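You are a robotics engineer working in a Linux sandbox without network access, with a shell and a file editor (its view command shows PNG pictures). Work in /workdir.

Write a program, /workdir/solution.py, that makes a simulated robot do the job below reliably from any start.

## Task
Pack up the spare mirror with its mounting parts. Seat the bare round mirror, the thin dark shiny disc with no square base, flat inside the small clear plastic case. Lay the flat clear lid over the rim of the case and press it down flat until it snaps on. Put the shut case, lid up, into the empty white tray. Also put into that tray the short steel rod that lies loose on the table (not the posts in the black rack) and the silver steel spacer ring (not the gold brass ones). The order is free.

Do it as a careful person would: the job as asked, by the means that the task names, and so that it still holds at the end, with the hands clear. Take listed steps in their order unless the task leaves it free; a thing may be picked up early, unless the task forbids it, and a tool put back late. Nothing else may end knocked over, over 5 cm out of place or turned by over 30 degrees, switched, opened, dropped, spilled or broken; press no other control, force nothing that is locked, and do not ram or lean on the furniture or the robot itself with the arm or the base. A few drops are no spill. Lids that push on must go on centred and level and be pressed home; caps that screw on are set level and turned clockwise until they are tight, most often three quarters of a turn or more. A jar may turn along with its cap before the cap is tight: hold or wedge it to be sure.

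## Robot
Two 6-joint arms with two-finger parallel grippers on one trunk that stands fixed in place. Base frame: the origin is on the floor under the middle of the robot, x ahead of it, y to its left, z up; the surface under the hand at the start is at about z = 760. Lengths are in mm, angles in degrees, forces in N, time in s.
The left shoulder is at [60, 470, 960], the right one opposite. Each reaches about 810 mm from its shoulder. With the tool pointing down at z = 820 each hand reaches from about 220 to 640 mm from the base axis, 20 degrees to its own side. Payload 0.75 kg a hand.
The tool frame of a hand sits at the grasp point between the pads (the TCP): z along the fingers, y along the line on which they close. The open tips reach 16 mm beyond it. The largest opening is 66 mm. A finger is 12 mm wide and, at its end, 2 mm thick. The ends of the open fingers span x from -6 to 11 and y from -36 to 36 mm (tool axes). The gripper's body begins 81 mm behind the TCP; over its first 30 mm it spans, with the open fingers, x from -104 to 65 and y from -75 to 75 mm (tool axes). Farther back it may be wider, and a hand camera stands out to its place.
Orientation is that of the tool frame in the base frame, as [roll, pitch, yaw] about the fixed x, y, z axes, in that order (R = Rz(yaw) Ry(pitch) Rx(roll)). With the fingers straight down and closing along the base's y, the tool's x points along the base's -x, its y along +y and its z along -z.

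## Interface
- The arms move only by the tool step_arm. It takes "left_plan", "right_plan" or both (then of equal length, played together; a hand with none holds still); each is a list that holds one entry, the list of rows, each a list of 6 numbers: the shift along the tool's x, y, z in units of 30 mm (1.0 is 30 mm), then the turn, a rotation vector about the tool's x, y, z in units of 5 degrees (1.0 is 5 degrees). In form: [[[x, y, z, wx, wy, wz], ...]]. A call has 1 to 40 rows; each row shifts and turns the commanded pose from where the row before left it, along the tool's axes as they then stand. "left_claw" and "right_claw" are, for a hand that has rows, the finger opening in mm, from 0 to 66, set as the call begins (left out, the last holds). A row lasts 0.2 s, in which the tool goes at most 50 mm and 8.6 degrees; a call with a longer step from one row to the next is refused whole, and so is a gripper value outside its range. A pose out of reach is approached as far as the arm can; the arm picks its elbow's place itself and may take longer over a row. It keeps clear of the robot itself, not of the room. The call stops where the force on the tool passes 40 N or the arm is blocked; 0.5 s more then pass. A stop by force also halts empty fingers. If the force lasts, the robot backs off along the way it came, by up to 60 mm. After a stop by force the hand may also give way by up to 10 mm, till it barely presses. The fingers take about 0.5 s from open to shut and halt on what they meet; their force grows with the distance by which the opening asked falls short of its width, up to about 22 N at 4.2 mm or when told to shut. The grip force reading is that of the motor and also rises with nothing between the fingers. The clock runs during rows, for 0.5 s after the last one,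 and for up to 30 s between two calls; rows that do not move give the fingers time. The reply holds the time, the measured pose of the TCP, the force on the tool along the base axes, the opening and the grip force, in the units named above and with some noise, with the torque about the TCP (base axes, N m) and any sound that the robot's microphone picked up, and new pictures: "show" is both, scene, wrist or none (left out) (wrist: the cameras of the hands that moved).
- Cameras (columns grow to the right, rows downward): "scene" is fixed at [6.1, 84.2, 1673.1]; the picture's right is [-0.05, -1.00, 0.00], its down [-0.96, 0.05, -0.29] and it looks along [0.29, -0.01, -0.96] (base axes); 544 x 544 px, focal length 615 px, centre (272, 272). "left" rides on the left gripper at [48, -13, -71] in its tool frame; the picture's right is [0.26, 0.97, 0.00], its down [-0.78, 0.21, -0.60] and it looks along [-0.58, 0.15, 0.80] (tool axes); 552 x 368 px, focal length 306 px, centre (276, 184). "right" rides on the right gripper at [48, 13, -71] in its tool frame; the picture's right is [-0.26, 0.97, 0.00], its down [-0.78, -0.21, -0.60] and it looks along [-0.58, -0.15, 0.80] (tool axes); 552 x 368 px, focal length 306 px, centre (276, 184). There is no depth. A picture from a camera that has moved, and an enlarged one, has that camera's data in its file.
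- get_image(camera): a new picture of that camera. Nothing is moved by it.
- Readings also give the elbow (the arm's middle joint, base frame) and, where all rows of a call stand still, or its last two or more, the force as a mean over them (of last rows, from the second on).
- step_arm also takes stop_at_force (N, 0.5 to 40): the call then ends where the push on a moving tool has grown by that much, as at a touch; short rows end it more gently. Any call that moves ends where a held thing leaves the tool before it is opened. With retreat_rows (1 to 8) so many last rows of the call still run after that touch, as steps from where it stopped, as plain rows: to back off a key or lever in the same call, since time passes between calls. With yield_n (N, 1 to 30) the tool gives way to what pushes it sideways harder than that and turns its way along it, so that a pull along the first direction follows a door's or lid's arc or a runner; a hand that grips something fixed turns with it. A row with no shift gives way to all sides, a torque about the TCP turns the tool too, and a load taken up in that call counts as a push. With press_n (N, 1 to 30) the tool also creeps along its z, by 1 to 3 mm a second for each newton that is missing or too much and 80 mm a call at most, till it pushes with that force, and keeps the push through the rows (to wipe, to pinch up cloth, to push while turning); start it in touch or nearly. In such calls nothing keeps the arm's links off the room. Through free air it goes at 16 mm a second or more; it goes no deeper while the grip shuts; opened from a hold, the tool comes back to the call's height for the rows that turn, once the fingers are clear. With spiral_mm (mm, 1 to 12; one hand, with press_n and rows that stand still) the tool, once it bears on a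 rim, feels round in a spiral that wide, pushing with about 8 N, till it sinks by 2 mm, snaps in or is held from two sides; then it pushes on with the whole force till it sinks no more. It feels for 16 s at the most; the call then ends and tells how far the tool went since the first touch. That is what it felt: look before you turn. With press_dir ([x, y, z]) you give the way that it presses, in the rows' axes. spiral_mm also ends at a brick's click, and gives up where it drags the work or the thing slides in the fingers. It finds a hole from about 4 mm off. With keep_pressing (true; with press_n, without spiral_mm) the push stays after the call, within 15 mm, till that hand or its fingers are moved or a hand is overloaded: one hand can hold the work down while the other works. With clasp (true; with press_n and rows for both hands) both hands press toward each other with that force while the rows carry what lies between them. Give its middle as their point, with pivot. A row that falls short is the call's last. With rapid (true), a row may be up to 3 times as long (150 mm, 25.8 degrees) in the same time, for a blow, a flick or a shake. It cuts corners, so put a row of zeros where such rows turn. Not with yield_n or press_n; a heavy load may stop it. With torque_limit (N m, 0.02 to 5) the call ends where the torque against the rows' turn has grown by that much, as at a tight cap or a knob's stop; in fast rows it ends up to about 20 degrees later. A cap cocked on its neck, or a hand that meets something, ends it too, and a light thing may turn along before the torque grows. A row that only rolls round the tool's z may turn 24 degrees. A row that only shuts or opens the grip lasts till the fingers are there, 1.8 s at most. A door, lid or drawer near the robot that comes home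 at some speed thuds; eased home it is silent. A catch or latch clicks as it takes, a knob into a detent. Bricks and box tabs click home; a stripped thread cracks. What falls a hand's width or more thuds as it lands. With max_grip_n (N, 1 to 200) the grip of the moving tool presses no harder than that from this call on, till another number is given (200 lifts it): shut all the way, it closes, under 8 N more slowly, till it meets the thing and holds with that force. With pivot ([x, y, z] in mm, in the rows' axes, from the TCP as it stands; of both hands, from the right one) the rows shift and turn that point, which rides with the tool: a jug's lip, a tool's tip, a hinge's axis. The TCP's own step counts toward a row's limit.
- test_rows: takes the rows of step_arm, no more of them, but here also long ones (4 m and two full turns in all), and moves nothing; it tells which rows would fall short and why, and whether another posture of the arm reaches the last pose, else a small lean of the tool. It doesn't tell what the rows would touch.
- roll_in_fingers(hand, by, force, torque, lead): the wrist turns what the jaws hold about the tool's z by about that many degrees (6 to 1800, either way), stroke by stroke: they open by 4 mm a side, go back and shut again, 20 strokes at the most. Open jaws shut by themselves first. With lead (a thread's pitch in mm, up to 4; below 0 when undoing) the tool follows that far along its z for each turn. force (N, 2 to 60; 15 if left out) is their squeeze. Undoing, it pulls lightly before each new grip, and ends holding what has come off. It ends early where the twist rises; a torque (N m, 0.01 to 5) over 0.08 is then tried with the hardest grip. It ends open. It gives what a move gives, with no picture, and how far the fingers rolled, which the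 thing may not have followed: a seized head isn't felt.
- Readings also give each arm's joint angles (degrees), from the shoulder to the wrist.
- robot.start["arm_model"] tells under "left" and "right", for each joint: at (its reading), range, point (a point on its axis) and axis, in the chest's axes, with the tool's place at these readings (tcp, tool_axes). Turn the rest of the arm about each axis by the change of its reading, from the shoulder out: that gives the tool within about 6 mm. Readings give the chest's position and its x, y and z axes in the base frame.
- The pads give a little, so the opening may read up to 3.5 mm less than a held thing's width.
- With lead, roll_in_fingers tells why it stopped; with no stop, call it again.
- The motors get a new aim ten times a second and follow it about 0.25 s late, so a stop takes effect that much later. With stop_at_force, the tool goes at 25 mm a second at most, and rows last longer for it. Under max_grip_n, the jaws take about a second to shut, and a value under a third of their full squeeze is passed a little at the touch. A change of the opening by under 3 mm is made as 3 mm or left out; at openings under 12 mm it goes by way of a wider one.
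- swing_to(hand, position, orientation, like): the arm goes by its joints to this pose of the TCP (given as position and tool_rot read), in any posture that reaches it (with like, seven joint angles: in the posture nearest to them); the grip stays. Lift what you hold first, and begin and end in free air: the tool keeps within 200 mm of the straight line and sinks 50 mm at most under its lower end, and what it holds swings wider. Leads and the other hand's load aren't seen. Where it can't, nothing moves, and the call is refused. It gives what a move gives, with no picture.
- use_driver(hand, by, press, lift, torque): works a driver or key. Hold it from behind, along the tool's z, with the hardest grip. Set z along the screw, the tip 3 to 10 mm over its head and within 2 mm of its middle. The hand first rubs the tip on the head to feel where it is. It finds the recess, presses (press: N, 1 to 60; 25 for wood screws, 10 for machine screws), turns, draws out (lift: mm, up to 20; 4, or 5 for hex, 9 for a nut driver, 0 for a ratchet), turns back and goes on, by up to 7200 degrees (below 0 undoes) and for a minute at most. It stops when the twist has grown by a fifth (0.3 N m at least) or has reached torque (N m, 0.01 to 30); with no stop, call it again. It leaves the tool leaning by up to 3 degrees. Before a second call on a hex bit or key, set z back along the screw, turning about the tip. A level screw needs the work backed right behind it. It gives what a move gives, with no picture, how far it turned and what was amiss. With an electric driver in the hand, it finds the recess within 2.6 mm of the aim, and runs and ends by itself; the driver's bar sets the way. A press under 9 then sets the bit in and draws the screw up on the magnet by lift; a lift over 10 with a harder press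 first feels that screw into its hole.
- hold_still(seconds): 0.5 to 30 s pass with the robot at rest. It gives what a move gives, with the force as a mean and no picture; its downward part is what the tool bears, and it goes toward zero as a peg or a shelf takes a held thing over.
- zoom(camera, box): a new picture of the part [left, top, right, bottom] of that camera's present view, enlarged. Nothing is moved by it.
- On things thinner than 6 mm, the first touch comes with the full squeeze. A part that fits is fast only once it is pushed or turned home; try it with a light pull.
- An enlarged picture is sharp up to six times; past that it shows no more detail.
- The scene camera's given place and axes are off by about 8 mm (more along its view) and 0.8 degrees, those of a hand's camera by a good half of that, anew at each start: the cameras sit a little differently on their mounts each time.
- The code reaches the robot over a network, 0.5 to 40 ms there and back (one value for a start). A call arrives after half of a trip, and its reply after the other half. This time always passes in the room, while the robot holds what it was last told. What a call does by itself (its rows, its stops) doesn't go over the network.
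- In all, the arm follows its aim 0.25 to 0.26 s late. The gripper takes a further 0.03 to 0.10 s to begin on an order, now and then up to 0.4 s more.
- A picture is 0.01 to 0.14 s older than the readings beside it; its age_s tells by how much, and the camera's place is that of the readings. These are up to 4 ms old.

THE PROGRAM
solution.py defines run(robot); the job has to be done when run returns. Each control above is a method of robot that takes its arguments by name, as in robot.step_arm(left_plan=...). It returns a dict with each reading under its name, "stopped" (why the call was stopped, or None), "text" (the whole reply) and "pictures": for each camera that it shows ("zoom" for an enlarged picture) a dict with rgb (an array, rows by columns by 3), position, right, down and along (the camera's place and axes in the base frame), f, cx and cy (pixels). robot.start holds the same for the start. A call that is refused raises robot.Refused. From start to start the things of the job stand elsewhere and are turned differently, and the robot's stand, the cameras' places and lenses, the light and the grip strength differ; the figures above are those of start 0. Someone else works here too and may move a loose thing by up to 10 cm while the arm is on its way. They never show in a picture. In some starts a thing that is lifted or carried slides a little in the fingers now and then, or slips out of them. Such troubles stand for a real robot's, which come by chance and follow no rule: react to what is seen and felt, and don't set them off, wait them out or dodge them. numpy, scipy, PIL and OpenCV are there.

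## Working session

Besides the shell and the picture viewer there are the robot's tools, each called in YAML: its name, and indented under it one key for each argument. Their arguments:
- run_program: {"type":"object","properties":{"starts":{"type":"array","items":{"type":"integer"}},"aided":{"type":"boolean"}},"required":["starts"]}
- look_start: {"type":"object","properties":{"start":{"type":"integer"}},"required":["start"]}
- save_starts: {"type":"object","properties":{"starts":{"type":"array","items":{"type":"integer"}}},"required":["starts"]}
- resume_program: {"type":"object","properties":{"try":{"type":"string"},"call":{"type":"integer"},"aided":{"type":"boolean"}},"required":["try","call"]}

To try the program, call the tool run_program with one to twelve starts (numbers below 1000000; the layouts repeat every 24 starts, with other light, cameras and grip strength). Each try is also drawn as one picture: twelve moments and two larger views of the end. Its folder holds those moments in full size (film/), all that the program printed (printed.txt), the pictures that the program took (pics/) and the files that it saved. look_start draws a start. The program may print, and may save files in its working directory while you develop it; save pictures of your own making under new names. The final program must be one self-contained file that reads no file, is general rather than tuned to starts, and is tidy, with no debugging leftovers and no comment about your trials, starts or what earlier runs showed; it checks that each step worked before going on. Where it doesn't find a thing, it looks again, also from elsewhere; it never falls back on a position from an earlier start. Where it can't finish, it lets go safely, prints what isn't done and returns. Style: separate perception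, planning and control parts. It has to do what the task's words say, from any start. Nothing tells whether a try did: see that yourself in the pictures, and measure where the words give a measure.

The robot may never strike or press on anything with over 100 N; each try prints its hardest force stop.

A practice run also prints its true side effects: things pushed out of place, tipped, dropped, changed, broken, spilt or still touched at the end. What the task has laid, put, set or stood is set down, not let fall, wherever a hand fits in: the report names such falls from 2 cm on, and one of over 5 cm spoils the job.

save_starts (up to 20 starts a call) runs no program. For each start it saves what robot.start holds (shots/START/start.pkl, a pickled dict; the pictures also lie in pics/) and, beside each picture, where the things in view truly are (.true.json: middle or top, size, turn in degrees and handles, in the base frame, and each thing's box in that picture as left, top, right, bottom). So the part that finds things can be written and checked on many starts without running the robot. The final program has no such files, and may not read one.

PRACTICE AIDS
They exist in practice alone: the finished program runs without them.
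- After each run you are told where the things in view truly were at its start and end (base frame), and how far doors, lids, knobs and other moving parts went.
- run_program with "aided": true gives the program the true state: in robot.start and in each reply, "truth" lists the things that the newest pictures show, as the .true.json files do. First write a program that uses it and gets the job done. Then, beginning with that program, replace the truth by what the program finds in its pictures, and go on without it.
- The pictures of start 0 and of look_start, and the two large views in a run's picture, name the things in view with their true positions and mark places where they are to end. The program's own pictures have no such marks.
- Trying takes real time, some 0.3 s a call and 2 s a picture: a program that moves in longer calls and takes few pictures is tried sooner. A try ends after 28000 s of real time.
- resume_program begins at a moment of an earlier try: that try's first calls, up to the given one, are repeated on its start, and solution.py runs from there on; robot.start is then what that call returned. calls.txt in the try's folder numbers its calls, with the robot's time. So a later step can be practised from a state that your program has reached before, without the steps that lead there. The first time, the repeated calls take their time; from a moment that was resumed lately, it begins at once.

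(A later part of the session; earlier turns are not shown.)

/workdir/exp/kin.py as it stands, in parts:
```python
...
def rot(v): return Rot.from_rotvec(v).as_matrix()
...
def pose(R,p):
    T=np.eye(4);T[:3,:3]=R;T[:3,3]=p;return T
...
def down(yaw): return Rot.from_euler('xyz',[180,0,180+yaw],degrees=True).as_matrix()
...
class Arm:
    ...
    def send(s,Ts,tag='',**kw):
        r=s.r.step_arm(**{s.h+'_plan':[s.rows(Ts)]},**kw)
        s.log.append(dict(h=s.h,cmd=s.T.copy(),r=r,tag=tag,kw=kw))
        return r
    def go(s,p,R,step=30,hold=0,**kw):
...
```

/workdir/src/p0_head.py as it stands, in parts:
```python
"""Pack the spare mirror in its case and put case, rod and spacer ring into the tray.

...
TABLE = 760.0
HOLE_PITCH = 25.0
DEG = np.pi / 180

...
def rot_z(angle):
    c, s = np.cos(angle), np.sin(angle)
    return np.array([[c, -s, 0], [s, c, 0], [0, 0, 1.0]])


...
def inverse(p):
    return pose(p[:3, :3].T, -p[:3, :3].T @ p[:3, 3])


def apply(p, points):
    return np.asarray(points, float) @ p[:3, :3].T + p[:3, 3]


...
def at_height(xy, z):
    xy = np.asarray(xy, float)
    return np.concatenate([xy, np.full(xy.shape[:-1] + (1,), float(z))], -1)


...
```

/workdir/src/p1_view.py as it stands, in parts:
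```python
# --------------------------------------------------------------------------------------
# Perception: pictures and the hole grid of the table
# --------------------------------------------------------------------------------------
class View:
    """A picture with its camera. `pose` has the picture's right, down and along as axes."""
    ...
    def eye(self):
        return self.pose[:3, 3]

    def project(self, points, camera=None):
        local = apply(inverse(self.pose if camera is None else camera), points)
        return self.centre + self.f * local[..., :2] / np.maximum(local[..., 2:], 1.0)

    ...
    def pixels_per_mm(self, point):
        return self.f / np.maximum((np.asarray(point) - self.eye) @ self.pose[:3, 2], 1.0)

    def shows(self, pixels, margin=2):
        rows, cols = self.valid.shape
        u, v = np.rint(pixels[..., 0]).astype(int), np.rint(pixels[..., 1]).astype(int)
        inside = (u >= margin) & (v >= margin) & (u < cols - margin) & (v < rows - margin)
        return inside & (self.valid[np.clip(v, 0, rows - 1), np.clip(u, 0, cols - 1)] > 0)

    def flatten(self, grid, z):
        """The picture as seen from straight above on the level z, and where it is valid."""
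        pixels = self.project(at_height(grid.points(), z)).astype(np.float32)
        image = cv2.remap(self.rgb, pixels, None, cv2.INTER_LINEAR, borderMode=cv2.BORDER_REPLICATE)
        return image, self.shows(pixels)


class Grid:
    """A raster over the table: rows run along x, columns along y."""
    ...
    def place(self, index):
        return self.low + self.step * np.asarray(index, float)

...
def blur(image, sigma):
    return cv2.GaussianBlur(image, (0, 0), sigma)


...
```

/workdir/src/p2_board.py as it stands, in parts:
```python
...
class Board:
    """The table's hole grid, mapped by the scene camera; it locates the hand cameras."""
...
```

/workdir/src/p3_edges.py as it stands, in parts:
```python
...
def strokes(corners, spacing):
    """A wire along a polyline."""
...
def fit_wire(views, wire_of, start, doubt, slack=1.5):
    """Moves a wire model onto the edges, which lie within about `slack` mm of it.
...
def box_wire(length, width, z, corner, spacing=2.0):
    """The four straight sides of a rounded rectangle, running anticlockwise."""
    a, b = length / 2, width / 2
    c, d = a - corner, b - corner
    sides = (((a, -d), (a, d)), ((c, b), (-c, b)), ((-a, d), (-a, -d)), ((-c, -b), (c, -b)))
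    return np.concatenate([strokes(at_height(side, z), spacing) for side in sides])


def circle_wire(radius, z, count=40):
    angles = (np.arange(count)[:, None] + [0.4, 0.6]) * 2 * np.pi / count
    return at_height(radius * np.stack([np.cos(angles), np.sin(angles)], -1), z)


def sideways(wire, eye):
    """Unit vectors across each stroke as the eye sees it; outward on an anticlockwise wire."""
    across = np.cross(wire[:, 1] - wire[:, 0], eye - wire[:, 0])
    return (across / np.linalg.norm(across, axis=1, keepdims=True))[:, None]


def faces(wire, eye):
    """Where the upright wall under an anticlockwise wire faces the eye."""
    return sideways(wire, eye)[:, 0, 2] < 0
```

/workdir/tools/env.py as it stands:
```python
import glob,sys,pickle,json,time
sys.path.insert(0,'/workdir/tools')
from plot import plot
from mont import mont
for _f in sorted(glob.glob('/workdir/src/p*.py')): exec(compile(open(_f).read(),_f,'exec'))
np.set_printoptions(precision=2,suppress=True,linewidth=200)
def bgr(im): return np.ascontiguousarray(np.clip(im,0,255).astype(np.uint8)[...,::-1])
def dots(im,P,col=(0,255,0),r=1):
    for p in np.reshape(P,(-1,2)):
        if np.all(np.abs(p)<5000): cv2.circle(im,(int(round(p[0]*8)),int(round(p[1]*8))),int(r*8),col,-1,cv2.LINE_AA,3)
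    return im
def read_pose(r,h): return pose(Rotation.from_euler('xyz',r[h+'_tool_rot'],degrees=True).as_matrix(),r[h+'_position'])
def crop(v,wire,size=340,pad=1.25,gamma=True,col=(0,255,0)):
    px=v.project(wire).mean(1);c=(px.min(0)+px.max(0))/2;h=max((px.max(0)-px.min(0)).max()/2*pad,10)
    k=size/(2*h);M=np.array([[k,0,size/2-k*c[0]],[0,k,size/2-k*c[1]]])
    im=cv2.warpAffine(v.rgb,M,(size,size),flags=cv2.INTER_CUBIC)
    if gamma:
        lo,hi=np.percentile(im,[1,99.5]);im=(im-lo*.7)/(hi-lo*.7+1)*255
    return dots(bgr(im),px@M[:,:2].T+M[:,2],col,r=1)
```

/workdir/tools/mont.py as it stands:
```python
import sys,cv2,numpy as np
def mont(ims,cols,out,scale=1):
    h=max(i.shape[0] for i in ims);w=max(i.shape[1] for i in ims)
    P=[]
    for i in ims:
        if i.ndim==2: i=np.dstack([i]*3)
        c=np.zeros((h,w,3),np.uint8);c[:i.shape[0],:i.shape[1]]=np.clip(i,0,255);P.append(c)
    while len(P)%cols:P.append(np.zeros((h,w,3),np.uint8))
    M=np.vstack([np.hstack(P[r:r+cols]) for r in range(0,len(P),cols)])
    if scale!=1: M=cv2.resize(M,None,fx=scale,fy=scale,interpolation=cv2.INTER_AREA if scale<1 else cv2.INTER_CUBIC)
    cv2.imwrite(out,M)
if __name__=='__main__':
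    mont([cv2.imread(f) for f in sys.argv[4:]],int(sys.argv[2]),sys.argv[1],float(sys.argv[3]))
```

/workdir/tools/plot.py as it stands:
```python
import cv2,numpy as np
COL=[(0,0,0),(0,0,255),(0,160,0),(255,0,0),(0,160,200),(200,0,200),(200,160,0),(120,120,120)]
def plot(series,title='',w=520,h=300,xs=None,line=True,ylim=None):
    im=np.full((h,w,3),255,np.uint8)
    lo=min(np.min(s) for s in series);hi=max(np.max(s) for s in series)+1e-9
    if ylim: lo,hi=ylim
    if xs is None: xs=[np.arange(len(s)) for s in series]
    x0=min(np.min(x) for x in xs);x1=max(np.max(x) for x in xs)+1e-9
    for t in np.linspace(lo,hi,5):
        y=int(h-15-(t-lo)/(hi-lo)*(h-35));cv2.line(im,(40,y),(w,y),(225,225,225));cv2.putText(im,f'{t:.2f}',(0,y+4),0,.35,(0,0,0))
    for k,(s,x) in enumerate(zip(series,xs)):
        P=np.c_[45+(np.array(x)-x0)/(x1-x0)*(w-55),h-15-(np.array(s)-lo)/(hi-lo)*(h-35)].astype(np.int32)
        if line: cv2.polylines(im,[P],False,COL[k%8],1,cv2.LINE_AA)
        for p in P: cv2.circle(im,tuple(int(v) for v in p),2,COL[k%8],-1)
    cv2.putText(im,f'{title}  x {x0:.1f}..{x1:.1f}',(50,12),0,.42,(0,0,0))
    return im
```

```bash
cd /workdir; cat >> src/p1_view.py <<'E'


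def photograph(robot, places, camera=None):
    """A scene view that is pieced together from enlargements over these places of the table."""
    whole = robot.get_image(camera="scene")["pictures"]["scene"]
    view = View(whole)
    view.pose = view.pose if camera is None else camera
    rows, cols = view.valid.shape
    points = at_height(places, TABLE + 10)
    side = int(min(rows, cols, TILE * np.median(view.pixels_per_mm(points))))
    scale = cols / side
    rgb = cv2.resize(view.rgb, None, fx=scale, fy=scale, interpolation=cv2.INTER_CUBIC)
    centre = scale * np.array([whole["cx"], whole["cy"]])
    pixels = view.project(points)
    pixels = pixels[view.shows(pixels, 4)]
    corners = np.stack(np.meshgrid(np.linspace(0, cols - side, 40), np.linspace(0, rows - side, 40)),
                       -1).reshape(-1, 2).astype(int)
    while len(pixels):
        spare = side / 2 - 2 - np.abs(pixels - corners[:, None] - side / 2).max(2)
        outermost = np.linalg.norm(pixels - pixels.mean(0), axis=1).argmax()
        gain = ((spare >= 0) * (1 + 0.01 * np.sqrt(np.abs(spare)))).sum(1)
        best = (gain * (spare[:, outermost] >= 0)).argmax()
        left, top = (int(x) for x in corners[best])
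        tile = robot.zoom(camera="scene", box=[left, top, left + side, top + side])["pictures"]["zoom"]
        ratio = scale * whole["f"] / tile["f"]
        shift = centre - 0.5 - ratio * (np.array([tile["cx"], tile["cy"]]) - 0.5)
        matrix, size = np.column_stack([ratio * np.eye(2), shift]), rgb.shape[1::-1]
        inner = np.pad(np.ones(np.subtract(tile["rgb"].shape[:2], 10), np.float32), 5)
        share = blur(cv2.warpAffine(inner, matrix, size), 1.5)[..., None]
        rgb += share * (cv2.warpAffine(np.float32(tile["rgb"]), matrix, size, flags=cv2.INTER_CUBIC,
                                       borderMode=cv2.BORDER_REPLICATE) - rgb)
        pixels = pixels[(spare[best] < 0) & (np.arange(len(pixels)) != outermost)]
    sharp = View({**whole, "rgb": np.clip(rgb, 0, 255), "f": scale * whole["f"],
                  "cx": centre[0], "cy": centre[1]})
    sharp.pose = view.pose
    return sharp
E
sed -i 's/^DEG = np.pi \/ 180/TILE = 290.0  # stretch of table in one enlargement\nDEG = np.pi \/ 180/' src/p0_head.py
cat src/p0_head.py src/p1_view.py exp/kin.py > solution.py; cat >> solution.py <<'E'
def packv(v): return dict(rgb=np.rint(v.rgb).astype(np.uint8),position=v.eye,right=v.pose[:3,0],down=v.pose[:3,1],along=v.pose[:3,2],f=v.f,cx=v.centre[0]+.5,cy=v.centre[1]+.5)
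def run(robot):
    LOG=[]
    try: body(robot,LOG)
    finally: pickle.dump((robot.start,LOG),open('log.pkl','wb'))
def body(robot,LOG):
    t=time.time()
    A={h:Arm(robot,h,LOG) for h in ('left','right')};home={'left':[300,500,1020],'right':[300,-460,1000]}
    for h in A: A[h].go(home[h],down(0))
    v=photograph(robot,Grid((200,-240),(501,421),20).points().reshape(-1,2))
    r=A['left'].send([A['left'].T],show='scene')
    LOG.append(dict(tag='mosaic',pic=packv(v),truth=r['truth']))
    T={e['name']:e for e in r['truth'] if 'centre' in e}
    for h in A:
        a=A[h];sg=1 if h=='left' else -1
        a.go([320,sg*100,940],down(0),hold=1,show='wrist',tag='first')
        for n in ['round mirror','clear optics case','optics case lid','steel post','steel spacer','drying tray']:
            c=np.array(T[n]['centre'],float)
            if (c[1]>0)!=(h=='left'): continue
            yaw=T[n]['yaw']+(90 if n=='steel post' else 0) if n[-2:] not in('or','er') else 0
            yaw=(yaw+90)%180-90
            d=c[:2]-[60,sg*470];c[:2]-=d/np.linalg.norm(d)*max(0,np.linalg.norm(d)-560);c[0]=min(c[0],370 if n=='drying tray' else 410)
            for z in (870,828): a.go([c[0],c[1],z],down(yaw),hold=1,show='wrist',tag=n)
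            a.go([c[0],c[1],870],down(yaw))
        a.go([300,sg*250,950],down(0));a.go(home[h],down(0))
    print(time.time()-t)
E
```

```text
(no output)
```

run_program:
  starts: [3,5,7,12,13,15,21,22]
  aided: true

```text
start 3: the program ran to its end; ended at 56 s after 35 calls; force stops 0; side effects: none; picture: runs/008_start3/film.png
truly, at the start (base frame, mm): round mirror middle [258.0, -41.0, 763.0], turned 148.0 degrees; edge case top [386.0, -26.0, 764.0], turned -102.0 degrees; clear optics case middle [386.0, -26.0, 771.0], turned -102.0 degrees; drying tray top [327.0, 306.0, 761.0], turned 64.0 degrees; steel post middle [456.0, 186.0, 766.0], turned 174.0 degrees; drying tray middle [327.0, 306.0, 769.0], turned 64.0 degrees; steel spacer middle [349.0, 55.0, 765.0], turned 172.0 degrees; lid middle [535.0, 385.0, 943.0], turned -90.0 degrees; deionised water bottle middle [535.0, 385.0, 854.0], turned -90.0 degrees; long optical post middle [510.0, -20.0, 803.0], turned -90.0 degrees; lab beaker middle [535.0, 290.0, 807.0], turned -90.0 degrees; optics case lid middle [350.0, -140.0, 763.0], turned -90.0 degrees; short optical post middle [510.0, -60.0, 791.0], turned -90.0 degrees; lid middle [520.0, 210.0, 810.0], turned -90.0 degrees; post rack middle [510.0, -80.0, 773.0], turned -90.0 degrees; crystal jar middle [520.0, 210.0, 786.0], turned -90.0 degrees
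truly, at the end (base frame, mm): round mirror middle [258.0, -41.0, 763.0], turned 148.0 degrees; edge case top [386.0, -26.0, 764.0], turned -102.0 degrees; clear optics case middle [386.0, -26.0, 771.0], turned -102.0 degrees; drying tray top [327.0, 306.0, 761.0], turned 64.0 degrees; steel post middle [456.0, 186.0, 766.0], turned 174.0 degrees; drying tray middle [327.0, 306.0, 769.0], turned 64.0 degrees; steel spacer middle [349.0, 55.0, 765.0], turned 172.0 degrees; lid middle [535.0, 385.0, 943.0], turned -90.0 degrees; cured mirror middle [483.0, -400.0, 768.0], turned -98.0 degrees; waveplate lever middle [564.0, -429.0, 854.0], turned to -0.0 degrees (shut 0.0, open 46.0); hex key middle [485.0, -540.0, 762.0], turned -90.0 degrees; deionised water bottle middle [535.0, 385.0, 854.0], turned -90.0 degrees; filter wheel middle [584.0, -618.0, 845.0], turned to 0.0 degrees (shut 0.0, open 270.0); lab beaker middle [535.0, 290.0, 807.0], turned -90.0 degrees; lower mirror knob middle [541.0, -208.0, 828.0], turned to 0.0 degrees (shut 0.0, open 120.0); optics case lid middle [350.0, -140.0, 763.0], turned -90.0 degrees
truly, parts that move: upper mirror knob turns from 0 (shut) to 120 (open) degrees: 0 at the start, 0 to 0 on the way, 0 at the end; lower mirror knob turns from 0 (shut) to 120 (open) degrees: 0 at the start, 0 to 0 on the way, 0 at the end; waveplate lever turns from 0 (shut) to 46 (open) degrees: -0 at the start, -0 to -0 on the way, -0 at the end; filter wheel turns from 0 (shut) to 270 (open) degrees: 0 at the start, 0 to 0 on the way, 0 at the end
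58.69689607620239

start 5: the program ran to its end; ended at 50 s after 34 calls; force stops 0; side effects: none; picture: runs/008_start5/film.png
truly, at the start (base frame, mm): round mirror middle [317.0, -63.0, 763.0], turned 11.0 degrees; edge case top [404.0, -46.0, 764.0], turned 67.0 degrees; clear optics case middle [404.0, -46.0, 771.0], turned 67.0 degrees; drying tray top [362.0, 221.0, 761.0], turned 158.0 degrees; steel post middle [352.0, 60.0, 766.0], turned -100.0 degrees; drying tray middle [362.0, 221.0, 769.0], turned 158.0 degrees; steel spacer middle [280.0, 62.0, 765.0], turned 27.0 degrees; lid middle [535.0, 385.0, 943.0], turned -90.0 degrees; deionised water bottle middle [535.0, 385.0, 854.0], turned -90.0 degrees; optics case lid middle [350.0, -140.0, 763.0], turned -90.0 degrees; lid middle [520.0, 210.0, 810.0], turned -90.0 degrees; lab beaker middle [535.0, 290.0, 807.0], turned -90.0 degrees; crystal jar middle [520.0, 210.0, 786.0], turned -90.0 degrees; upper mirror knob middle [517.0, -232.0, 862.0], turned to 0.0 degrees (shut 0.0, open 120.0); long optical post middle [510.0, -20.0, 803.0], turned -90.0 degrees; short optical post middle [510.0, -60.0, 791.0], turned -90.0 degrees
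truly, at the end (base frame, mm): round mirror middle [317.0, -63.0, 763.0], turned 11.0 degrees; edge case top [404.0, -46.0, 764.0], turned 67.0 degrees; clear optics case middle [404.0, -46.0, 771.0], turned 67.0 degrees; drying tray top [362.0, 221.0, 761.0], turned 158.0 degrees; steel post middle [352.0, 60.0, 766.0], turned -100.0 degrees; drying tray middle [362.0, 221.0, 769.0], turned 158.0 degrees; steel spacer middle [280.0, 62.0, 765.0], turned 27.0 degrees; cured mirror middle [483.0, -400.0, 768.0], turned -98.0 degrees; waveplate lever middle [564.0, -429.0, 854.0], turned to -0.0 degrees (shut 0.0, open 46.0); hex key middle [485.0, -540.0, 762.0], turned -90.0 degrees; deionised water bottle middle [535.0, 385.0, 854.0], turned -90.0 degrees; upper mirror knob middle [517.0, -232.0, 862.0], turned to 0.0 degrees (shut 0.0, open 120.0); filter wheel middle [584.0, -618.0, 845.0], turned to 0.0 degrees (shut 0.0, open 270.0); lab beaker middle [535.0, 290.0, 807.0], turned -90.0 degrees; lower mirror knob middle [541.0, -208.0, 828.0], turned to 0.0 degrees (shut 0.0, open 120.0); optics case lid middle [350.0, -140.0, 763.0], turned -90.0 degrees
truly, parts that move: upper mirror knob turns from 0 (shut) to 120 (open) degrees: 0 at the start, 0 to 0 on the way, 0 at the end; lower mirror knob turns from 0 (shut) to 120 (open) degrees: 0 at the start, 0 to 0 on the way, 0 at the end; filter wheel turns from 0 (shut) to 270 (open) degrees: 0 at the start, 0 to 0 on the way, 0 at the end; waveplate lever turns from 0 (shut) to 46 (open) degrees: -0 at the start, -0 to -0 on the way, -0 at the end
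56.64722561836243

start 7: the program ran to its end; ended at 49 s after 33 calls; force stops 0; side effects: none; picture: runs/008_start7/film.png
truly, at the start (base frame, mm): round mirror middle [295.0, -123.0, 763.0], turned 90.0 degrees; edge case top [354.0, -45.0, 764.0], turned 113.0 degrees; clear optics case middle [354.0, -45.0, 771.0], turned 113.0 degrees; drying tray top [369.0, 181.0, 761.0], turned -69.0 degrees; steel post middle [447.0, -119.0, 766.0], turned -117.0 degrees; drying tray middle [369.0, 181.0, 769.0], turned -69.0 degrees; steel spacer middle [275.0, -16.0, 765.0], turned -15.0 degrees; optics case lid middle [350.0, -190.0, 763.0], turned -90.0 degrees; lid middle [520.0, 160.0, 810.0], turned -90.0 degrees; upper mirror knob middle [517.0, -282.0, 862.0], turned to 0.0 degrees (shut 0.0, open 120.0); long optical post middle [510.0, -70.0, 803.0], turned -90.0 degrees; short optical post middle [510.0, -110.0, 791.0], turned -90.0 degrees; crystal jar middle [520.0, 160.0, 786.0], turned -90.0 degrees; thumbscrew middle [508.0, 83.0, 775.0], turned -90.0 degrees; lid middle [535.0, 335.0, 943.0], turned -90.0 degrees; thumbscrew middle [508.0, 37.0, 775.0], turned -90.0 degrees
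truly, at the end (base frame, mm): round mirror middle [295.0, -123.0, 763.0], turned 90.0 degrees; edge case top [354.0, -45.0, 764.0], turned 113.0 degrees; clear optics case middle [354.0, -45.0, 771.0], turned 113.0 degrees; drying tray top [379.0, 129.0, 761.0], turned -69.0 degrees; steel post middle [447.0, -119.0, 766.0], turned -117.0 degrees; drying tray middle [379.0, 129.0, 769.0], turned -69.0 degrees; steel spacer middle [275.0, -16.0, 765.0], turned -15.0 degrees; cured mirror middle [483.0, -450.0, 768.0], turned -98.0 degrees; waveplate lever middle [563.0, -479.0, 854.0], turned to -0.0 degrees (shut 0.0, open 46.0); hex key middle [485.0, -590.0, 762.0], turned -90.0 degrees; optics case lid middle [350.0, -190.0, 763.0], turned -90.0 degrees; filter wheel middle [584.0, -668.0, 845.0], turned to 0.0 degrees (shut 0.0, open 270.0); lab beaker middle [535.0, 240.0, 807.0], turned -90.0 degrees; post rack middle [510.0, -130.0, 773.0], turned -90.0 degrees
truly, parts that move: upper mirror knob turns from 0 (shut) to 120 (open) degrees: 0 at the start, 0 to 0 on the way, 0 at the end; lower mirror knob turns from 0 (shut) to 120 (open) degrees: 0 at the start, 0 to 0 on the way, 0 at the end; filter wheel turns from 0 (shut) to 270 (open) degrees: 0 at the start, 0 to 0 on the way, 0 at the end; waveplate lever turns from 0 (shut) to 46 (open) degrees: -0 at the start, -0 to -0 on the way, -0 at the end
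50.72731804847717

start 12: the program crashed; ended at 18 s after 17 calls; force stops 0; side effects: none; picture: runs/008_start12/film.png
truly, at the start (base frame, mm): round mirror middle [222.0, 127.0, 763.0], turned -2.0 degrees; edge case top [279.0, 22.0, 764.0], turned -172.0 degrees; clear optics case middle [279.0, 22.0, 771.0], turned -172.0 degrees; drying tray top [265.0, 345.0, 761.0], turned 5.0 degrees; steel post middle [414.0, 204.0, 766.0], turned 173.0 degrees; drying tray middle [265.0, 345.0, 769.0], turned 5.0 degrees; steel spacer middle [319.0, 120.0, 765.0], turned -164.0 degrees; optics case lid middle [350.0, -90.0, 763.0], turned -90.0 degrees; long optical post middle [510.0, 30.0, 803.0], turned -90.0 degrees; lid middle [535.0, 435.0, 943.0], turned -90.0 degrees; short optical post middle [510.0, -10.0, 791.0], turned -90.0 degrees; post rack middle [510.0, -30.0, 773.0], turned -90.0 degrees; thumbscrew middle [508.0, 137.0, 775.0], turned -90.0 degrees; thumbscrew middle [532.0, 114.0, 775.0], turned -90.0 degrees; screw tray middle [520.0, 150.0, 771.0], turned -90.0 degrees; thumbscrew middle [508.0, 183.0, 775.0], turned -90.0 degrees
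truly, at the end (base frame, mm): round mirror middle [222.0, 127.0, 763.0], turned -2.0 degrees; edge case top [279.0, 22.0, 764.0], turned -172.0 degrees; clear optics case middle [279.0, 22.0, 771.0], turned -172.0 degrees; steel post middle [414.0, 204.0, 766.0], turned 173.0 degrees; drying tray middle [265.0, 345.0, 769.0], turned 5.0 degrees; steel spacer middle [319.0, 120.0, 765.0], turned -164.0 degrees; optics case lid middle [350.0, -90.0, 763.0], turned -90.0 degrees; long optical post middle [510.0, 30.0, 803.0], turned -90.0 degrees; short optical post middle [510.0, -10.0, 791.0], turned -90.0 degrees; post rack middle [510.0, -30.0, 773.0], turned -90.0 degrees; thumbscrew middle [508.0, 137.0, 775.0], turned -90.0 degrees; thumbscrew middle [532.0, 114.0, 775.0], turned -90.0 degrees; screw tray middle [520.0, 150.0, 771.0], turned -90.0 degrees; hex key middle [485.0, -490.0, 762.0], turned -90.0 degrees; thumbscrew middle [508.0, 183.0, 775.0], turned -90.0 degrees; thumbscrew middle [532.0, 160.0, 775.0], turned -90.0 degrees
truly, parts that move: waveplate lever turns from 0 (shut) to 46 (open) degrees: -0 at the start, -0 to -0 on the way, -0 at the end; upper mirror knob turns from 0 (shut) to 120 (open) degrees: 0 at the start, 0 to 0 on the way, 0 at the end; lower mirror knob turns from 0 (shut) to 120 (open) degrees: 0 at the start, 0 to 0 on the way, 0 at the end
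Traceback (most recent call last):
  File "solution.py", line 264, in run
    try: body(robot,LOG)
         ~~~~^^^^^^^^^^^
  File "solution.py", line 278, in body
    c=np.array(T[n]['centre'],float)
               ~^^^
KeyError: 'optics case lid'

start 13: the program crashed; ended at 19 s after 17 calls; force stops 0; side effects: none; picture: runs/008_start13/film.png
truly, at the start (base frame, mm): round mirror middle [323.0, 98.0, 763.0], turned 17.0 degrees; edge case top [393.0, 24.0, 764.0], turned 106.0 degrees; clear optics case middle [393.0, 24.0, 771.0], turned 106.0 degrees; drying tray top [309.0, 324.0, 761.0], turned 70.0 degrees; steel post middle [369.0, 180.0, 766.0], turned -7.0 degrees; drying tray middle [309.0, 324.0, 769.0], turned 70.0 degrees; steel spacer middle [242.0, 137.0, 765.0], turned 173.0 degrees; optics case lid middle [350.0, -90.0, 763.0], turned -90.0 degrees; lid middle [535.0, 435.0, 943.0], turned -90.0 degrees; long optical post middle [510.0, 30.0, 803.0], turned -90.0 degrees; short optical post middle [510.0, -10.0, 791.0], turned -90.0 degrees; post rack middle [510.0, -30.0, 773.0], turned -90.0 degrees; deionised water bottle middle [535.0, 435.0, 854.0], turned -90.0 degrees; thumbscrew middle [508.0, 137.0, 775.0], turned -90.0 degrees; lid middle [520.0, 260.0, 810.0], turned -90.0 degrees; lab beaker middle [535.0, 340.0, 807.0], turned -90.0 degrees
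truly, at the end (base frame, mm): round mirror middle [323.0, 98.0, 763.0], turned 17.0 degrees; edge case top [393.0, 24.0, 764.0], turned 106.0 degrees; clear optics case middle [393.0, 24.0, 771.0], turned 106.0 degrees; drying tray top [309.0, 324.0, 761.0], turned 70.0 degrees; steel post middle [369.0, 180.0, 766.0], turned -7.0 degrees; drying tray middle [309.0, 324.0, 769.0], turned 70.0 degrees; steel spacer middle [242.0, 137.0, 765.0], turned 173.0 degrees; long optical post middle [510.0, 30.0, 803.0], turned -90.0 degrees; short optical post middle [510.0, -10.0, 791.0], turned -90.0 degrees; optics case lid middle [350.0, -90.0, 763.0], turned -90.0 degrees; post rack middle [510.0, -30.0, 773.0], turned -90.0 degrees; thumbscrew middle [508.0, 137.0, 775.0], turned -90.0 degrees; thumbscrew middle [532.0, 114.0, 775.0], turned -90.0 degrees; screw tray middle [520.0, 150.0, 771.0], turned -90.0 degrees; thumbscrew middle [532.0, 160.0, 775.0], turned -90.0 degrees; thumbscrew middle [508.0, 183.0, 775.0], turned -90.0 degrees
truly, parts that move: upper mirror knob turns from 0 (shut) to 120 (open) degrees: 0 at the start, 0 to 0 on the way, 0 at the end; waveplate lever turns from 0 (shut) to 46 (open) degrees: -0 at the start, -0 to -0 on the way, -0 at the end; lower mirror knob turns from 0 (shut) to 120 (open) degrees: 0 at the start, 0 to 0 on the way, 0 at the end
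Traceback (most recent call last):
  File "solution.py", line 264, in run
    try: body(robot,LOG)
         ~~~~^^^^^^^^^^^
  File "solution.py", line 278, in body
    c=np.array(T[n]['centre'],float)
               ~^^^
KeyError: 'optics case lid'

start 15: the program ran to its end; ended at 50 s after 34 calls; force stops 0; side effects: none; picture: runs/008_start15/film.png
truly, at the start (base frame, mm): round mirror middle [332.0, -69.0, 763.0], turned 45.0 degrees; edge case top [272.0, -145.0, 764.0], turned -58.0 degrees; clear optics case middle [272.0, -145.0, 771.0], turned -58.0 degrees; drying tray top [312.0, 228.0, 761.0], turned -120.0 degrees; steel post middle [442.0, 21.0, 766.0], turned -132.0 degrees; drying tray middle [312.0, 228.0, 769.0], turned -120.0 degrees; steel spacer middle [319.0, 11.0, 765.0], turned -80.0 degrees; optics case lid middle [350.0, -190.0, 763.0], turned -90.0 degrees; lid middle [520.0, 160.0, 810.0], turned -90.0 degrees; upper mirror knob middle [517.0, -282.0, 862.0], turned to 0.0 degrees (shut 0.0, open 120.0); lid middle [535.0, 335.0, 943.0], turned -90.0 degrees; long optical post middle [510.0, -70.0, 803.0], turned -90.0 degrees; crystal jar middle [520.0, 160.0, 786.0], turned -90.0 degrees; short optical post middle [510.0, -110.0, 791.0], turned -90.0 degrees; thumbscrew middle [508.0, 83.0, 775.0], turned -90.0 degrees; lab beaker middle [535.0, 240.0, 807.0], turned -90.0 degrees
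truly, at the end (base frame, mm): round mirror middle [332.0, -69.0, 763.0], turned 45.0 degrees; edge case top [272.0, -145.0, 764.0], turned -58.0 degrees; clear optics case middle [272.0, -145.0, 771.0], turned -58.0 degrees; drying tray top [312.0, 228.0, 761.0], turned -120.0 degrees; steel post middle [442.0, 21.0, 766.0], turned -132.0 degrees; drying tray middle [312.0, 228.0, 769.0], turned -120.0 degrees; steel spacer middle [319.0, 11.0, 765.0], turned -80.0 degrees; cured mirror middle [483.0, -450.0, 768.0], turned -98.0 degrees; waveplate lever middle [563.0, -479.0, 854.0], turned to -0.0 degrees (shut 0.0, open 46.0); hex key middle [485.0, -590.0, 762.0], turned -90.0 degrees; deionised water bottle middle [535.0, 335.0, 854.0], turned -90.0 degrees; optics case lid middle [350.0, -190.0, 763.0], turned -90.0 degrees; filter wheel middle [584.0, -668.0, 845.0], turned to 0.0 degrees (shut 0.0, open 270.0); lab beaker middle [535.0, 240.0, 807.0], turned -90.0 degrees
truly, parts that move: upper mirror knob turns from 0 (shut) to 120 (open) degrees: 0 at the start, 0 to 0 on the way, 0 at the end; lower mirror knob turns from 0 (shut) to 120 (open) degrees: 0 at the start, 0 to 0 on the way, 0 at the end; waveplate lever turns from 0 (shut) to 46 (open) degrees: -0 at the start, -0 to -0 on the way, -0 at the end; filter wheel turns from 0 (shut) to 270 (open) degrees: 0 at the start, 0 to 0 on the way, 0 at the end
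55.89813423156738

start 21: the program ran to its end; ended at 53 s after 34 calls; force stops 0; side effects: none; picture: runs/008_start21/film.png
truly, at the start (base frame, mm): round mirror middle [246.0, 40.0, 763.0], turned 171.0 degrees; edge case top [336.0, -38.0, 764.0], turned 79.0 degrees; clear optics case middle [336.0, -38.0, 771.0], turned 79.0 degrees; drying tray top [360.0, 115.0, 761.0], turned 176.0 degrees; steel post middle [447.0, -51.0, 766.0], turned 103.0 degrees; drying tray middle [360.0, 115.0, 769.0], turned 176.0 degrees; steel spacer middle [223.0, -118.0, 765.0], turned -166.0 degrees; lid middle [520.0, 160.0, 810.0], turned -90.0 degrees; optics case lid middle [350.0, -190.0, 763.0], turned -90.0 degrees; upper mirror knob middle [517.0, -282.0, 862.0], turned to 0.0 degrees (shut 0.0, open 120.0); crystal jar middle [520.0, 160.0, 786.0], turned -90.0 degrees; thumbscrew middle [508.0, 83.0, 775.0], turned -90.0 degrees; thumbscrew middle [508.0, 37.0, 775.0], turned -90.0 degrees; lab beaker middle [535.0, 240.0, 807.0], turned -90.0 degrees; screw tray middle [520.0, 50.0, 771.0], turned -90.0 degrees; thumbscrew middle [532.0, 60.0, 775.0], turned -90.0 degrees
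truly, at the end (base frame, mm): round mirror middle [246.0, 40.0, 763.0], turned 171.0 degrees; edge case top [336.0, -38.0, 764.0], turned 79.0 degrees; clear optics case middle [336.0, -38.0, 771.0], turned 79.0 degrees; drying tray top [360.0, 115.0, 761.0], turned 176.0 degrees; steel post middle [447.0, -51.0, 766.0], turned 103.0 degrees; drying tray middle [360.0, 115.0, 769.0], turned 176.0 degrees; steel spacer middle [223.0, -118.0, 765.0], turned -166.0 degrees; cured mirror middle [483.0, -450.0, 768.0], turned -98.0 degrees; waveplate lever middle [563.0, -479.0, 854.0], turned to -0.0 degrees (shut 0.0, open 46.0); hex key middle [485.0, -590.0, 762.0], turned -90.0 degrees; deionised water bottle middle [535.0, 335.0, 854.0], turned -90.0 degrees; optics case lid middle [350.0, -190.0, 763.0], turned -90.0 degrees; filter wheel middle [584.0, -668.0, 845.0], turned to 0.0 degrees (shut 0.0, open 270.0); lab beaker middle [535.0, 240.0, 807.0], turned -90.0 degrees; lint-free cloth middle [602.0, 678.0, 763.0], its own corners [[492.0, 792.0, 763.0], [486.0, 575.0, 764.0], [706.0, 568.0, 763.0], [711.0, 786.0, 764.0]], 100% lying open
truly, parts that move: upper mirror knob turns from 0 (shut) to 120 (open) degrees: 0 at the start, 0 to 0 on the way, 0 at the end; lower mirror knob turns from 0 (shut) to 120 (open) degrees: 0 at the start, 0 to 0 on the way, 0 at the end; waveplate lever turns from 0 (shut) to 46 (open) degrees: -0 at the start, -0 to -0 on the way, -0 at the end; filter wheel turns from 0 (shut) to 270 (open) degrees: 0 at the start, 0 to 0 on the way, 0 at the end
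55.02249765396118

start 22: the program crashed; ended at 15 s after 14 calls; force stops 0; side effects: none; picture: runs/008_start22/film.png
truly, at the start (base frame, mm): round mirror middle [247.0, -49.0, 763.0], turned 132.0 degrees; edge case top [434.0, 21.0, 764.0], turned 50.0 degrees; clear optics case middle [434.0, 21.0, 771.0], turned 50.0 degrees; drying tray top [383.0, 333.0, 761.0], turned -178.0 degrees; steel post middle [314.0, 66.0, 766.0], turned 41.0 degrees; drying tray middle [383.0, 333.0, 769.0], turned -178.0 degrees; steel spacer middle [335.0, 211.0, 765.0], turned -97.0 degrees; lid middle [535.0, 435.0, 943.0], turned -90.0 degrees; lid middle [520.0, 260.0, 810.0], turned -90.0 degrees; optics case lid middle [350.0, -90.0, 763.0], turned -90.0 degrees; deionised water bottle middle [535.0, 435.0, 854.0], turned -90.0 degrees; lab beaker middle [535.0, 340.0, 807.0], turned -90.0 degrees; upper mirror knob middle [517.0, -182.0, 862.0], turned to 0.0 degrees (shut 0.0, open 120.0); crystal jar middle [520.0, 260.0, 786.0], turned -90.0 degrees; long optical post middle [510.0, 30.0, 803.0], turned -90.0 degrees; short optical post middle [510.0, -10.0, 791.0], turned -90.0 degrees
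truly, at the end (base frame, mm): round mirror middle [247.0, -49.0, 763.0], turned 132.0 degrees; edge case top [434.0, 21.0, 764.0], turned 50.0 degrees; clear optics case middle [434.0, 21.0, 771.0], turned 50.0 degrees; steel post middle [314.0, 66.0, 766.0], turned 41.0 degrees; drying tray middle [383.0, 333.0, 769.0], turned -178.0 degrees; steel spacer middle [335.0, 211.0, 765.0], turned -97.0 degrees; short optical post middle [510.0, -10.0, 791.0], turned -90.0 degrees; post rack middle [510.0, -30.0, 773.0], turned -90.0 degrees; optics case lid middle [350.0, -90.0, 763.0], turned -90.0 degrees; thumbscrew middle [508.0, 137.0, 775.0], turned -90.0 degrees; thumbscrew middle [532.0, 114.0, 775.0], turned -90.0 degrees; screw tray middle [520.0, 150.0, 771.0], turned -90.0 degrees; thumbscrew middle [532.0, 160.0, 775.0], turned -90.0 degrees; thumbscrew middle [508.0, 183.0, 775.0], turned -90.0 degrees; lower mirror knob middle [541.0, -158.0, 828.0], turned to 0.0 degrees (shut 0.0, open 120.0); upper mirror knob middle [517.0, -182.0, 862.0], turned to 0.0 degrees (shut 0.0, open 120.0)
truly, parts that move: upper mirror knob turns from 0 (shut) to 120 (open) degrees: 0 at the start, 0 to 0 on the way, 0 at the end; lower mirror knob turns from 0 (shut) to 120 (open) degrees: 0 at the start, 0 to 0 on the way, 0 at the end; waveplate lever turns from 0 (shut) to 46 (open) degrees: -0 at the start, -0 to -0 on the way, -0 at the end; filter wheel turns from 0 (shut) to 270 (open) degrees: 0 at the start, 0 to 0 on the way, 0 at the end
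Traceback (most recent call last):
  File "solution.py", line 264, in run
    try: body(robot,LOG)
         ~~~~^^^^^^^^^^^
  File "solution.py", line 278, in body
    c=np.array(T[n]['centre'],float)
               ~^^^
KeyError: 'optics case lid'
```

```bash
cd /workdir; cat > src/p4_things.py <<'E'


# --------------------------------------------------------------------------------------
# Perception: the things of the job
# --------------------------------------------------------------------------------------

@dataclass(frozen=True)
class Kind:
    """Shape of a thing. Its frame has the origin under its middle and x along its length."""
    name: str
    length: float
    width: float
    height: float
    round: bool = False


MIRROR = Kind("mirror", 25.4, 25.4, 6.0, round=True)
SPACER = Kind("spacer ring", 25.0, 25.0, 11.0, round=True)
ROD = Kind("rod", 50.0, 12.7, 12.7)
LID = Kind("lid", 72.0, 52.0, 7.0)
CASE = Kind("case", 70.0, 50.0, 22.0)
TRAY = Kind("tray", 150.0, 110.0, 18.0)
SPACER_BORE = 6.6
RIB_HEIGHT = 4.0  # the lid's plate stands on two ribs, which go into the case
WALL = {CASE: 3.0, TRAY: 2.0}


def wire_of(kind, eye):
    """The edges of a thing as an eye sees them, both in the thing's frame."""
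    if kind.round:
        top = circle_wire(kind.width / 2, kind.height - 0.4)
        foot = (top * (1, 1, 0) + (0, 0, 0.4))[faces(top, eye)]
        parts = [top, foot]
        if kind is SPACER:
            parts.append(circle_wire(SPACER_BORE / 2, kind.height, 12))
    elif kind is ROD:
        radius, half = kind.width / 2, kind.length / 2
        axis = strokes([[1 - half, 0, radius], [half - 1, 0, radius]], 2.0)
        parts = [axis + side * radius * sideways(axis, eye) for side in (-1, 1)]
        for side in (-1, 1):
            end = circle_wire(radius - 0.3, 0, 24)[..., [2, 0, 1]] + (side * half, 0, radius)
            outward = np.abs(sideways(end, eye)[:, 0, 0]) > 0.6
            lit = ((end[:, 0] - (side * half, 0, radius)) * (eye - end[:, 0])).sum(1) > 0
            parts.append(end[outward & (lit != (side * eye[0] > half))])
    elif kind is LID:
        top = box_wire(kind.length, kind.width, kind.height - 0.4, 2)
        parts = [top - faces(top, eye)[:, None, None] * (0, 0, kind.height - 0.8 - RIB_HEIGHT)]
    else:
        wall, corner = WALL[kind], 0.07 * kind.length
        rim = box_wire(kind.length - wall, kind.width - wall, kind.height - wall / 2, corner,
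                       kind.length / 35)
        foot = box_wire(kind.length - wall, kind.width - wall, 0, corner, kind.length / 35)
        foot = foot + wall / 2 * sideways(foot, np.array([0, 0, 1e6]))
        across = wall / 2 * sideways(rim, eye)
        parts = [np.where(faces(foot, eye)[:, None, None], foot, rim + across), rim - across]
    return np.concatenate(parts)


def top_outline(kind):
    """The level outline by which a thing is searched for."""
    if kind.round:
        return circle_wire(kind.width / 2, kind.height, 36)
    if kind is ROD:
        return box_wire(kind.length, kind.width, kind.height / 2, 2, 3.0)
    inset = WALL.get(kind, 0)
    return box_wire(kind.length - inset, kind.width - inset, kind.height - inset / 2,
                    0.05 * kind.length, kind.length / 14)


@dataclass
class Thing:
    kind: Kind
    pose: np.ndarray
    support: float = 1.0  # share of its edges that were seen

    @property
    def xy(self):
        return self.pose[:2, 3]

    @property
    def yaw(self):
        return float(np.arctan2(self.pose[1, 0], self.pose[0, 0]))

    def wire(self, view):
        return wire_of(self.kind, apply(inverse(self.pose), view.eye))

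    def distance(self, xy):
        """How far places lie outside its footprint; negative inside."""
        local = np.abs((np.asarray(xy) - self.xy) @ rot_z(self.yaw)[:2, :2])
        if self.kind.round:
            return np.linalg.norm(local, axis=-1) - self.kind.width / 2
        over = local - (self.kind.length / 2, self.kind.width / 2)
        return np.linalg.norm(np.maximum(over, 0), axis=-1) + np.minimum(over.max(-1), 0)


def lying(kind, xy, yaw, foot=TABLE):
    return Thing(kind, pose(rot_z(yaw), [xy[0], xy[1], foot]))


FLAT = (2.0, 2.0, 0.05, 1e-4, 1e-4, 3 * DEG)  # doubt of a thing that lies on a known level


def refine(thing, view, doubt=FLAT, slack=1.5):
    """The thing, moved onto its edges in the view. `doubt` is along and about its own axes."""
    wire, doubt = thing.wire(view), np.array(doubt)
    if thing.kind.round:
        doubt[5] = 1e-4

    def placed(values):
        return thing.pose @ pose(rot(values[3:]), values[:3])

    values, support = fit_wire([view], lambda values, _: apply(placed(values), wire),
                               np.zeros(6), doubt, slack)
    return Thing(thing.kind, placed(values), support)


class EdgeMap:
    """Crisp edges of a view by direction, on one level, for searching outlines.

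    The table's texture is soft, so crisp edges stand out even where a clear part is faint.
    """
    DIRECTIONS = 18

    def __init__(self, view, low, high, level):
        self.view, self.level, self.grid = view, level, Grid(low, high, 1.0)
        rows, cols = self.grid.shape
        fine_grid = Grid(self.grid.low - 0.25, self.grid.low - 0.3 + (rows, cols), 0.5)
        image, valid = view.flatten(fine_grid, level)
        tone = np.log(image + 25)
        slopes = [[cv2.Sobel(blur(tone, sigma), cv2.CV_32F, dx, 1 - dx, ksize=1) / 2
                   for dx in (0, 1)] for sigma in (0.6, 2.0)]
        strengths = []
        for angle in np.arange(self.DIRECTIONS) * np.pi / self.DIRECTIONS:
            c, s = float(np.cos(angle)), float(np.sin(angle))
            line = np.zeros((9, 9), np.float32)
            for t in range(-4, 5):
                line[4 + round(-s * t), 4 + round(c * t)] += 1 / 9
            fine, coarse = (cv2.filter2D(cv2.addWeighted(a, c, b, s, 0), -1, line) for a, b in slopes)
            ones = np.ones((1, 3), np.float32)
            crisp = (np.sqrt(cv2.transform(fine * fine, ones))
                     - 1.3 * np.sqrt(cv2.transform(coarse * coarse, ones)))
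            strengths.append(np.maximum(crisp, 0) * valid)
        floor = 0.008 + 1.5 * blur(np.mean(strengths, 0), 5)
        self.edges = []
        for strength in strengths:
            share = cv2.dilate(strength ** 2 / (strength ** 2 + floor ** 2), np.ones((3, 3)))
            self.edges.append(cv2.resize(share, (cols, rows), interpolation=cv2.INTER_AREA))
        self.valid = cv2.resize(np.float32(valid), (cols, rows), interpolation=cv2.INTER_AREA)

    def search(self, kind, foot=TABLE, yaws=None, count=6):
        """The best few places for the outline of this kind."""
        outline, eye = top_outline(kind), self.view.eye
        top = foot + outline[0, 0, 2]
        scale = (eye[2] - self.level) / (eye[2] - top)
        if kind.round:
            yaws = [0.0]
        elif yaws is None:
            yaws = np.arange(0, np.pi, 3.0 / kind.length)
        pad = int(kind.length * scale)
        rows, cols = self.grid.shape
        layers = [np.pad(edge + 0.35 * (1 - self.valid), pad, constant_values=0.2)
                  for edge in self.edges]
        best, best_yaw = np.zeros((rows, cols), np.float32), np.zeros((rows, cols), np.float32)
        for yaw in yaws:
            turned = scale * outline[..., :2] @ rot_z(yaw)[:2, :2].T
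            normals = np.angle((turned[:, 1] - turned[:, 0]) @ [1, 1j]) + np.pi / 2
            total = np.zeros((rows, cols), np.float32)
            for (i, j), k in zip(np.rint(turned.mean(1)).astype(int) + pad,
                                 np.rint(normals * self.DIRECTIONS / np.pi).astype(int)):
                total += layers[k % self.DIRECTIONS][i:i + rows, j:j + cols]
            best_yaw[total > best] = yaw
            best = np.maximum(best, total)
        found = []
        for _ in range(count):
            i, j = np.unravel_index(best.argmax(), best.shape)
            xy = eye[:2] + (self.grid.place((i, j)) - eye[:2]) / scale
            found.append(replace(lying(kind, xy, best_yaw[i, j], foot),
                                 support=best[i, j] / len(outline)))
            cv2.circle(best, (int(j), int(i)), 4, 0, -1)
        return found
E
cat >> tools/env.py <<'E'
NAMES={'round mirror':'MIRROR','clear optics case':'CASE','optics case lid':'LID','steel post':'ROD','steel spacer':'SPACER','drying tray':'TRAY'}
def truths(lst):
    out={}
    for e in lst:
        if 'centre' in e and e['name'] in NAMES:
            k=globals()[NAMES[e['name']]];out[k]=lying(k,e['centre'][:2],(e['yaw']+(90 if k is ROD else 0))*DEG,e['foot_top_z'][0])
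    return out
def layout(n):
    out={}
    for m in (n%24,n%24+24):
        for c in('scene','left','right'):
            try: out.update(truths(json.load(open(f'/workdir/shots/{m}/pics/000_{c}.true.json'))['things']))
            except OSError: pass
    return out
E
cat > /tmp/t8.py <<'E'
exec(open('tools/env.py').read())
for n in [3,5,7,12,13,15,21,22]:
    st,L=pickle.load(open(f'runs/008_start{n}/log.pkl','rb'))
    v=View([e for e in L if e['tag']=='mosaic'][0]['pic']);T=layout(n)
    t=time.time();B=Board([v],Grid((150,-400),(600,560),0.75));E=EdgeMap(v,(190,-300),(560,480),TABLE+10);s=f'{n} {v.rgb.shape[0]} {time.time()-t:.1f}s'
    for k in [TRAY,CASE,LID,ROD,SPACER,MIRROR]:
        C=E.search(k,count=12);R=[refine(c,v,slack=2.5) for c in C]
        d=np.array([np.linalg.norm(r.xy-T[k].xy) for r in R]);ok=d<12
        a=np.array([c.support for c in C]);b=np.array([c.support for c in R])
        i=(b*ok).argmax()
        s+=f' | {k.name[:4]} #{ok.argmax() if ok.any() else "X"} {(a*ok).max():.2f}/{(a*~ok).max():.2f} {(b*ok).max():.2f}/{(b*~ok).max():.2f} {(R[i].xy-T[k].xy).round().astype(int)}'
    print(s,f'{time.time()-t:.1f}s')
E
python3 /tmp/t8.py
```

```text
3 1816 0.7s | tray #0 0.98/0.68 0.96/0.91 [ 0 -1] | case #0 0.95/0.86 1.00/0.80 [-6 -3] | lid #0 0.96/0.92 1.00/1.00 [-9 -2] | rod #0 0.92/0.84 1.00/0.93 [-2 -4] | spac #1 0.97/0.99 1.00/0.87 [-5 -2] | mirr #0 0.98/0.94 1.00/0.98 [-7 -1] 2.1s
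5 1423 0.6s | tray #0 0.97/0.58 1.00/0.74 [ 5 -1] | case #0 0.96/0.77 1.00/0.82 [ 5 -2] | lid #0 0.94/0.89 1.00/0.99 [ 4 -1] | rod #0 0.96/0.85 1.00/1.00 [ 4 -1] | spac #1 0.97/0.98 1.00/0.96 [ 4 -1] | mirr #0 0.97/0.95 1.00/0.98 [ 4 -2] 2.0s
7 1233 0.5s | tray #0 0.84/0.58 1.00/0.78 [4 1] | case #0 0.95/0.69 1.00/0.90 [4 1] | lid #0 0.94/0.94 1.00/1.00 [4 1] | rod #0 0.96/0.75 1.00/1.00 [4 1] | spac #0 0.98/0.96 0.99/0.97 [4 1] | mirr #0 0.98/0.97 1.00/1.00 [4 1] 1.8s
12 1772 0.5s | tray #0 0.87/0.58 0.86/0.68 [ 5 -2] | case #0 0.96/0.67 1.00/0.68 [ 2 -3] | lid #0 0.95/0.94 1.00/0.99 [ 0 -3] | rod #0 0.98/0.72 1.00/0.87 [ 3 -4] | spac #0 0.96/0.70 1.00/0.88 [ 3 -3] | mirr #2 0.64/0.93 0.81/1.00 [ 3 -2] 1.8s
13 1663 0.5s | tray #0 0.96/0.56 1.00/0.64 [-3  5] | case #0 0.94/0.63 1.00/0.70 [-6  4] | lid #1 0.90/0.92 1.00/1.00 [-6  4] | rod #0 0.96/0.66 1.00/0.74 [-4  4] | spac #0 0.97/0.96 0.99/0.87 [-4  5] | mirr #1 0.94/0.95 1.00/0.99 [-4  4] 1.8s
15 1495 0.6s | tray #0 0.97/0.58 0.98/0.72 [ 4 -2] | case #0 0.96/0.67 1.00/0.84 [ 8 -3] | lid #0 0.96/0.92 1.00/0.99 [ 8 -2] | rod #0 0.96/0.85 1.00/0.98 [ 6 -1] | spac #1 0.97/0.98 1.00/0.93 [ 6 -2] | mirr #0 0.98/0.95 1.00/1.00 [ 7 -2] 1.9s
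21 1292 0.5s | tray #0 0.96/0.81 0.94/0.80 [-9  3] | case #0 0.94/0.77 1.00/0.84 [-8  2] | lid #0 0.91/0.86 1.00/0.97 [-9  2] | rod #0 0.92/0.86 1.00/0.92 [-8  2] | spac #0 0.97/0.96 1.00/0.95 [-9  2] | mirr #0 0.96/0.95 1.00/1.00 [-9  2] 1.8s
22 1838 0.6s | tray #0 0.96/0.57 0.96/0.76 [11 -2] | case #0 0.96/0.69 0.99/0.61 [ 8 -3] | lid #0 0.92/0.90 1.00/0.97 [ 6 -2] | rod #0 0.96/0.89 1.00/0.97 [ 8 -1] | spac #0 0.98/0.68 1.00/0.89 [10 -1] | mirr #X 0.00/0.92 0.00/1.00 [100 258] 1.9s
```

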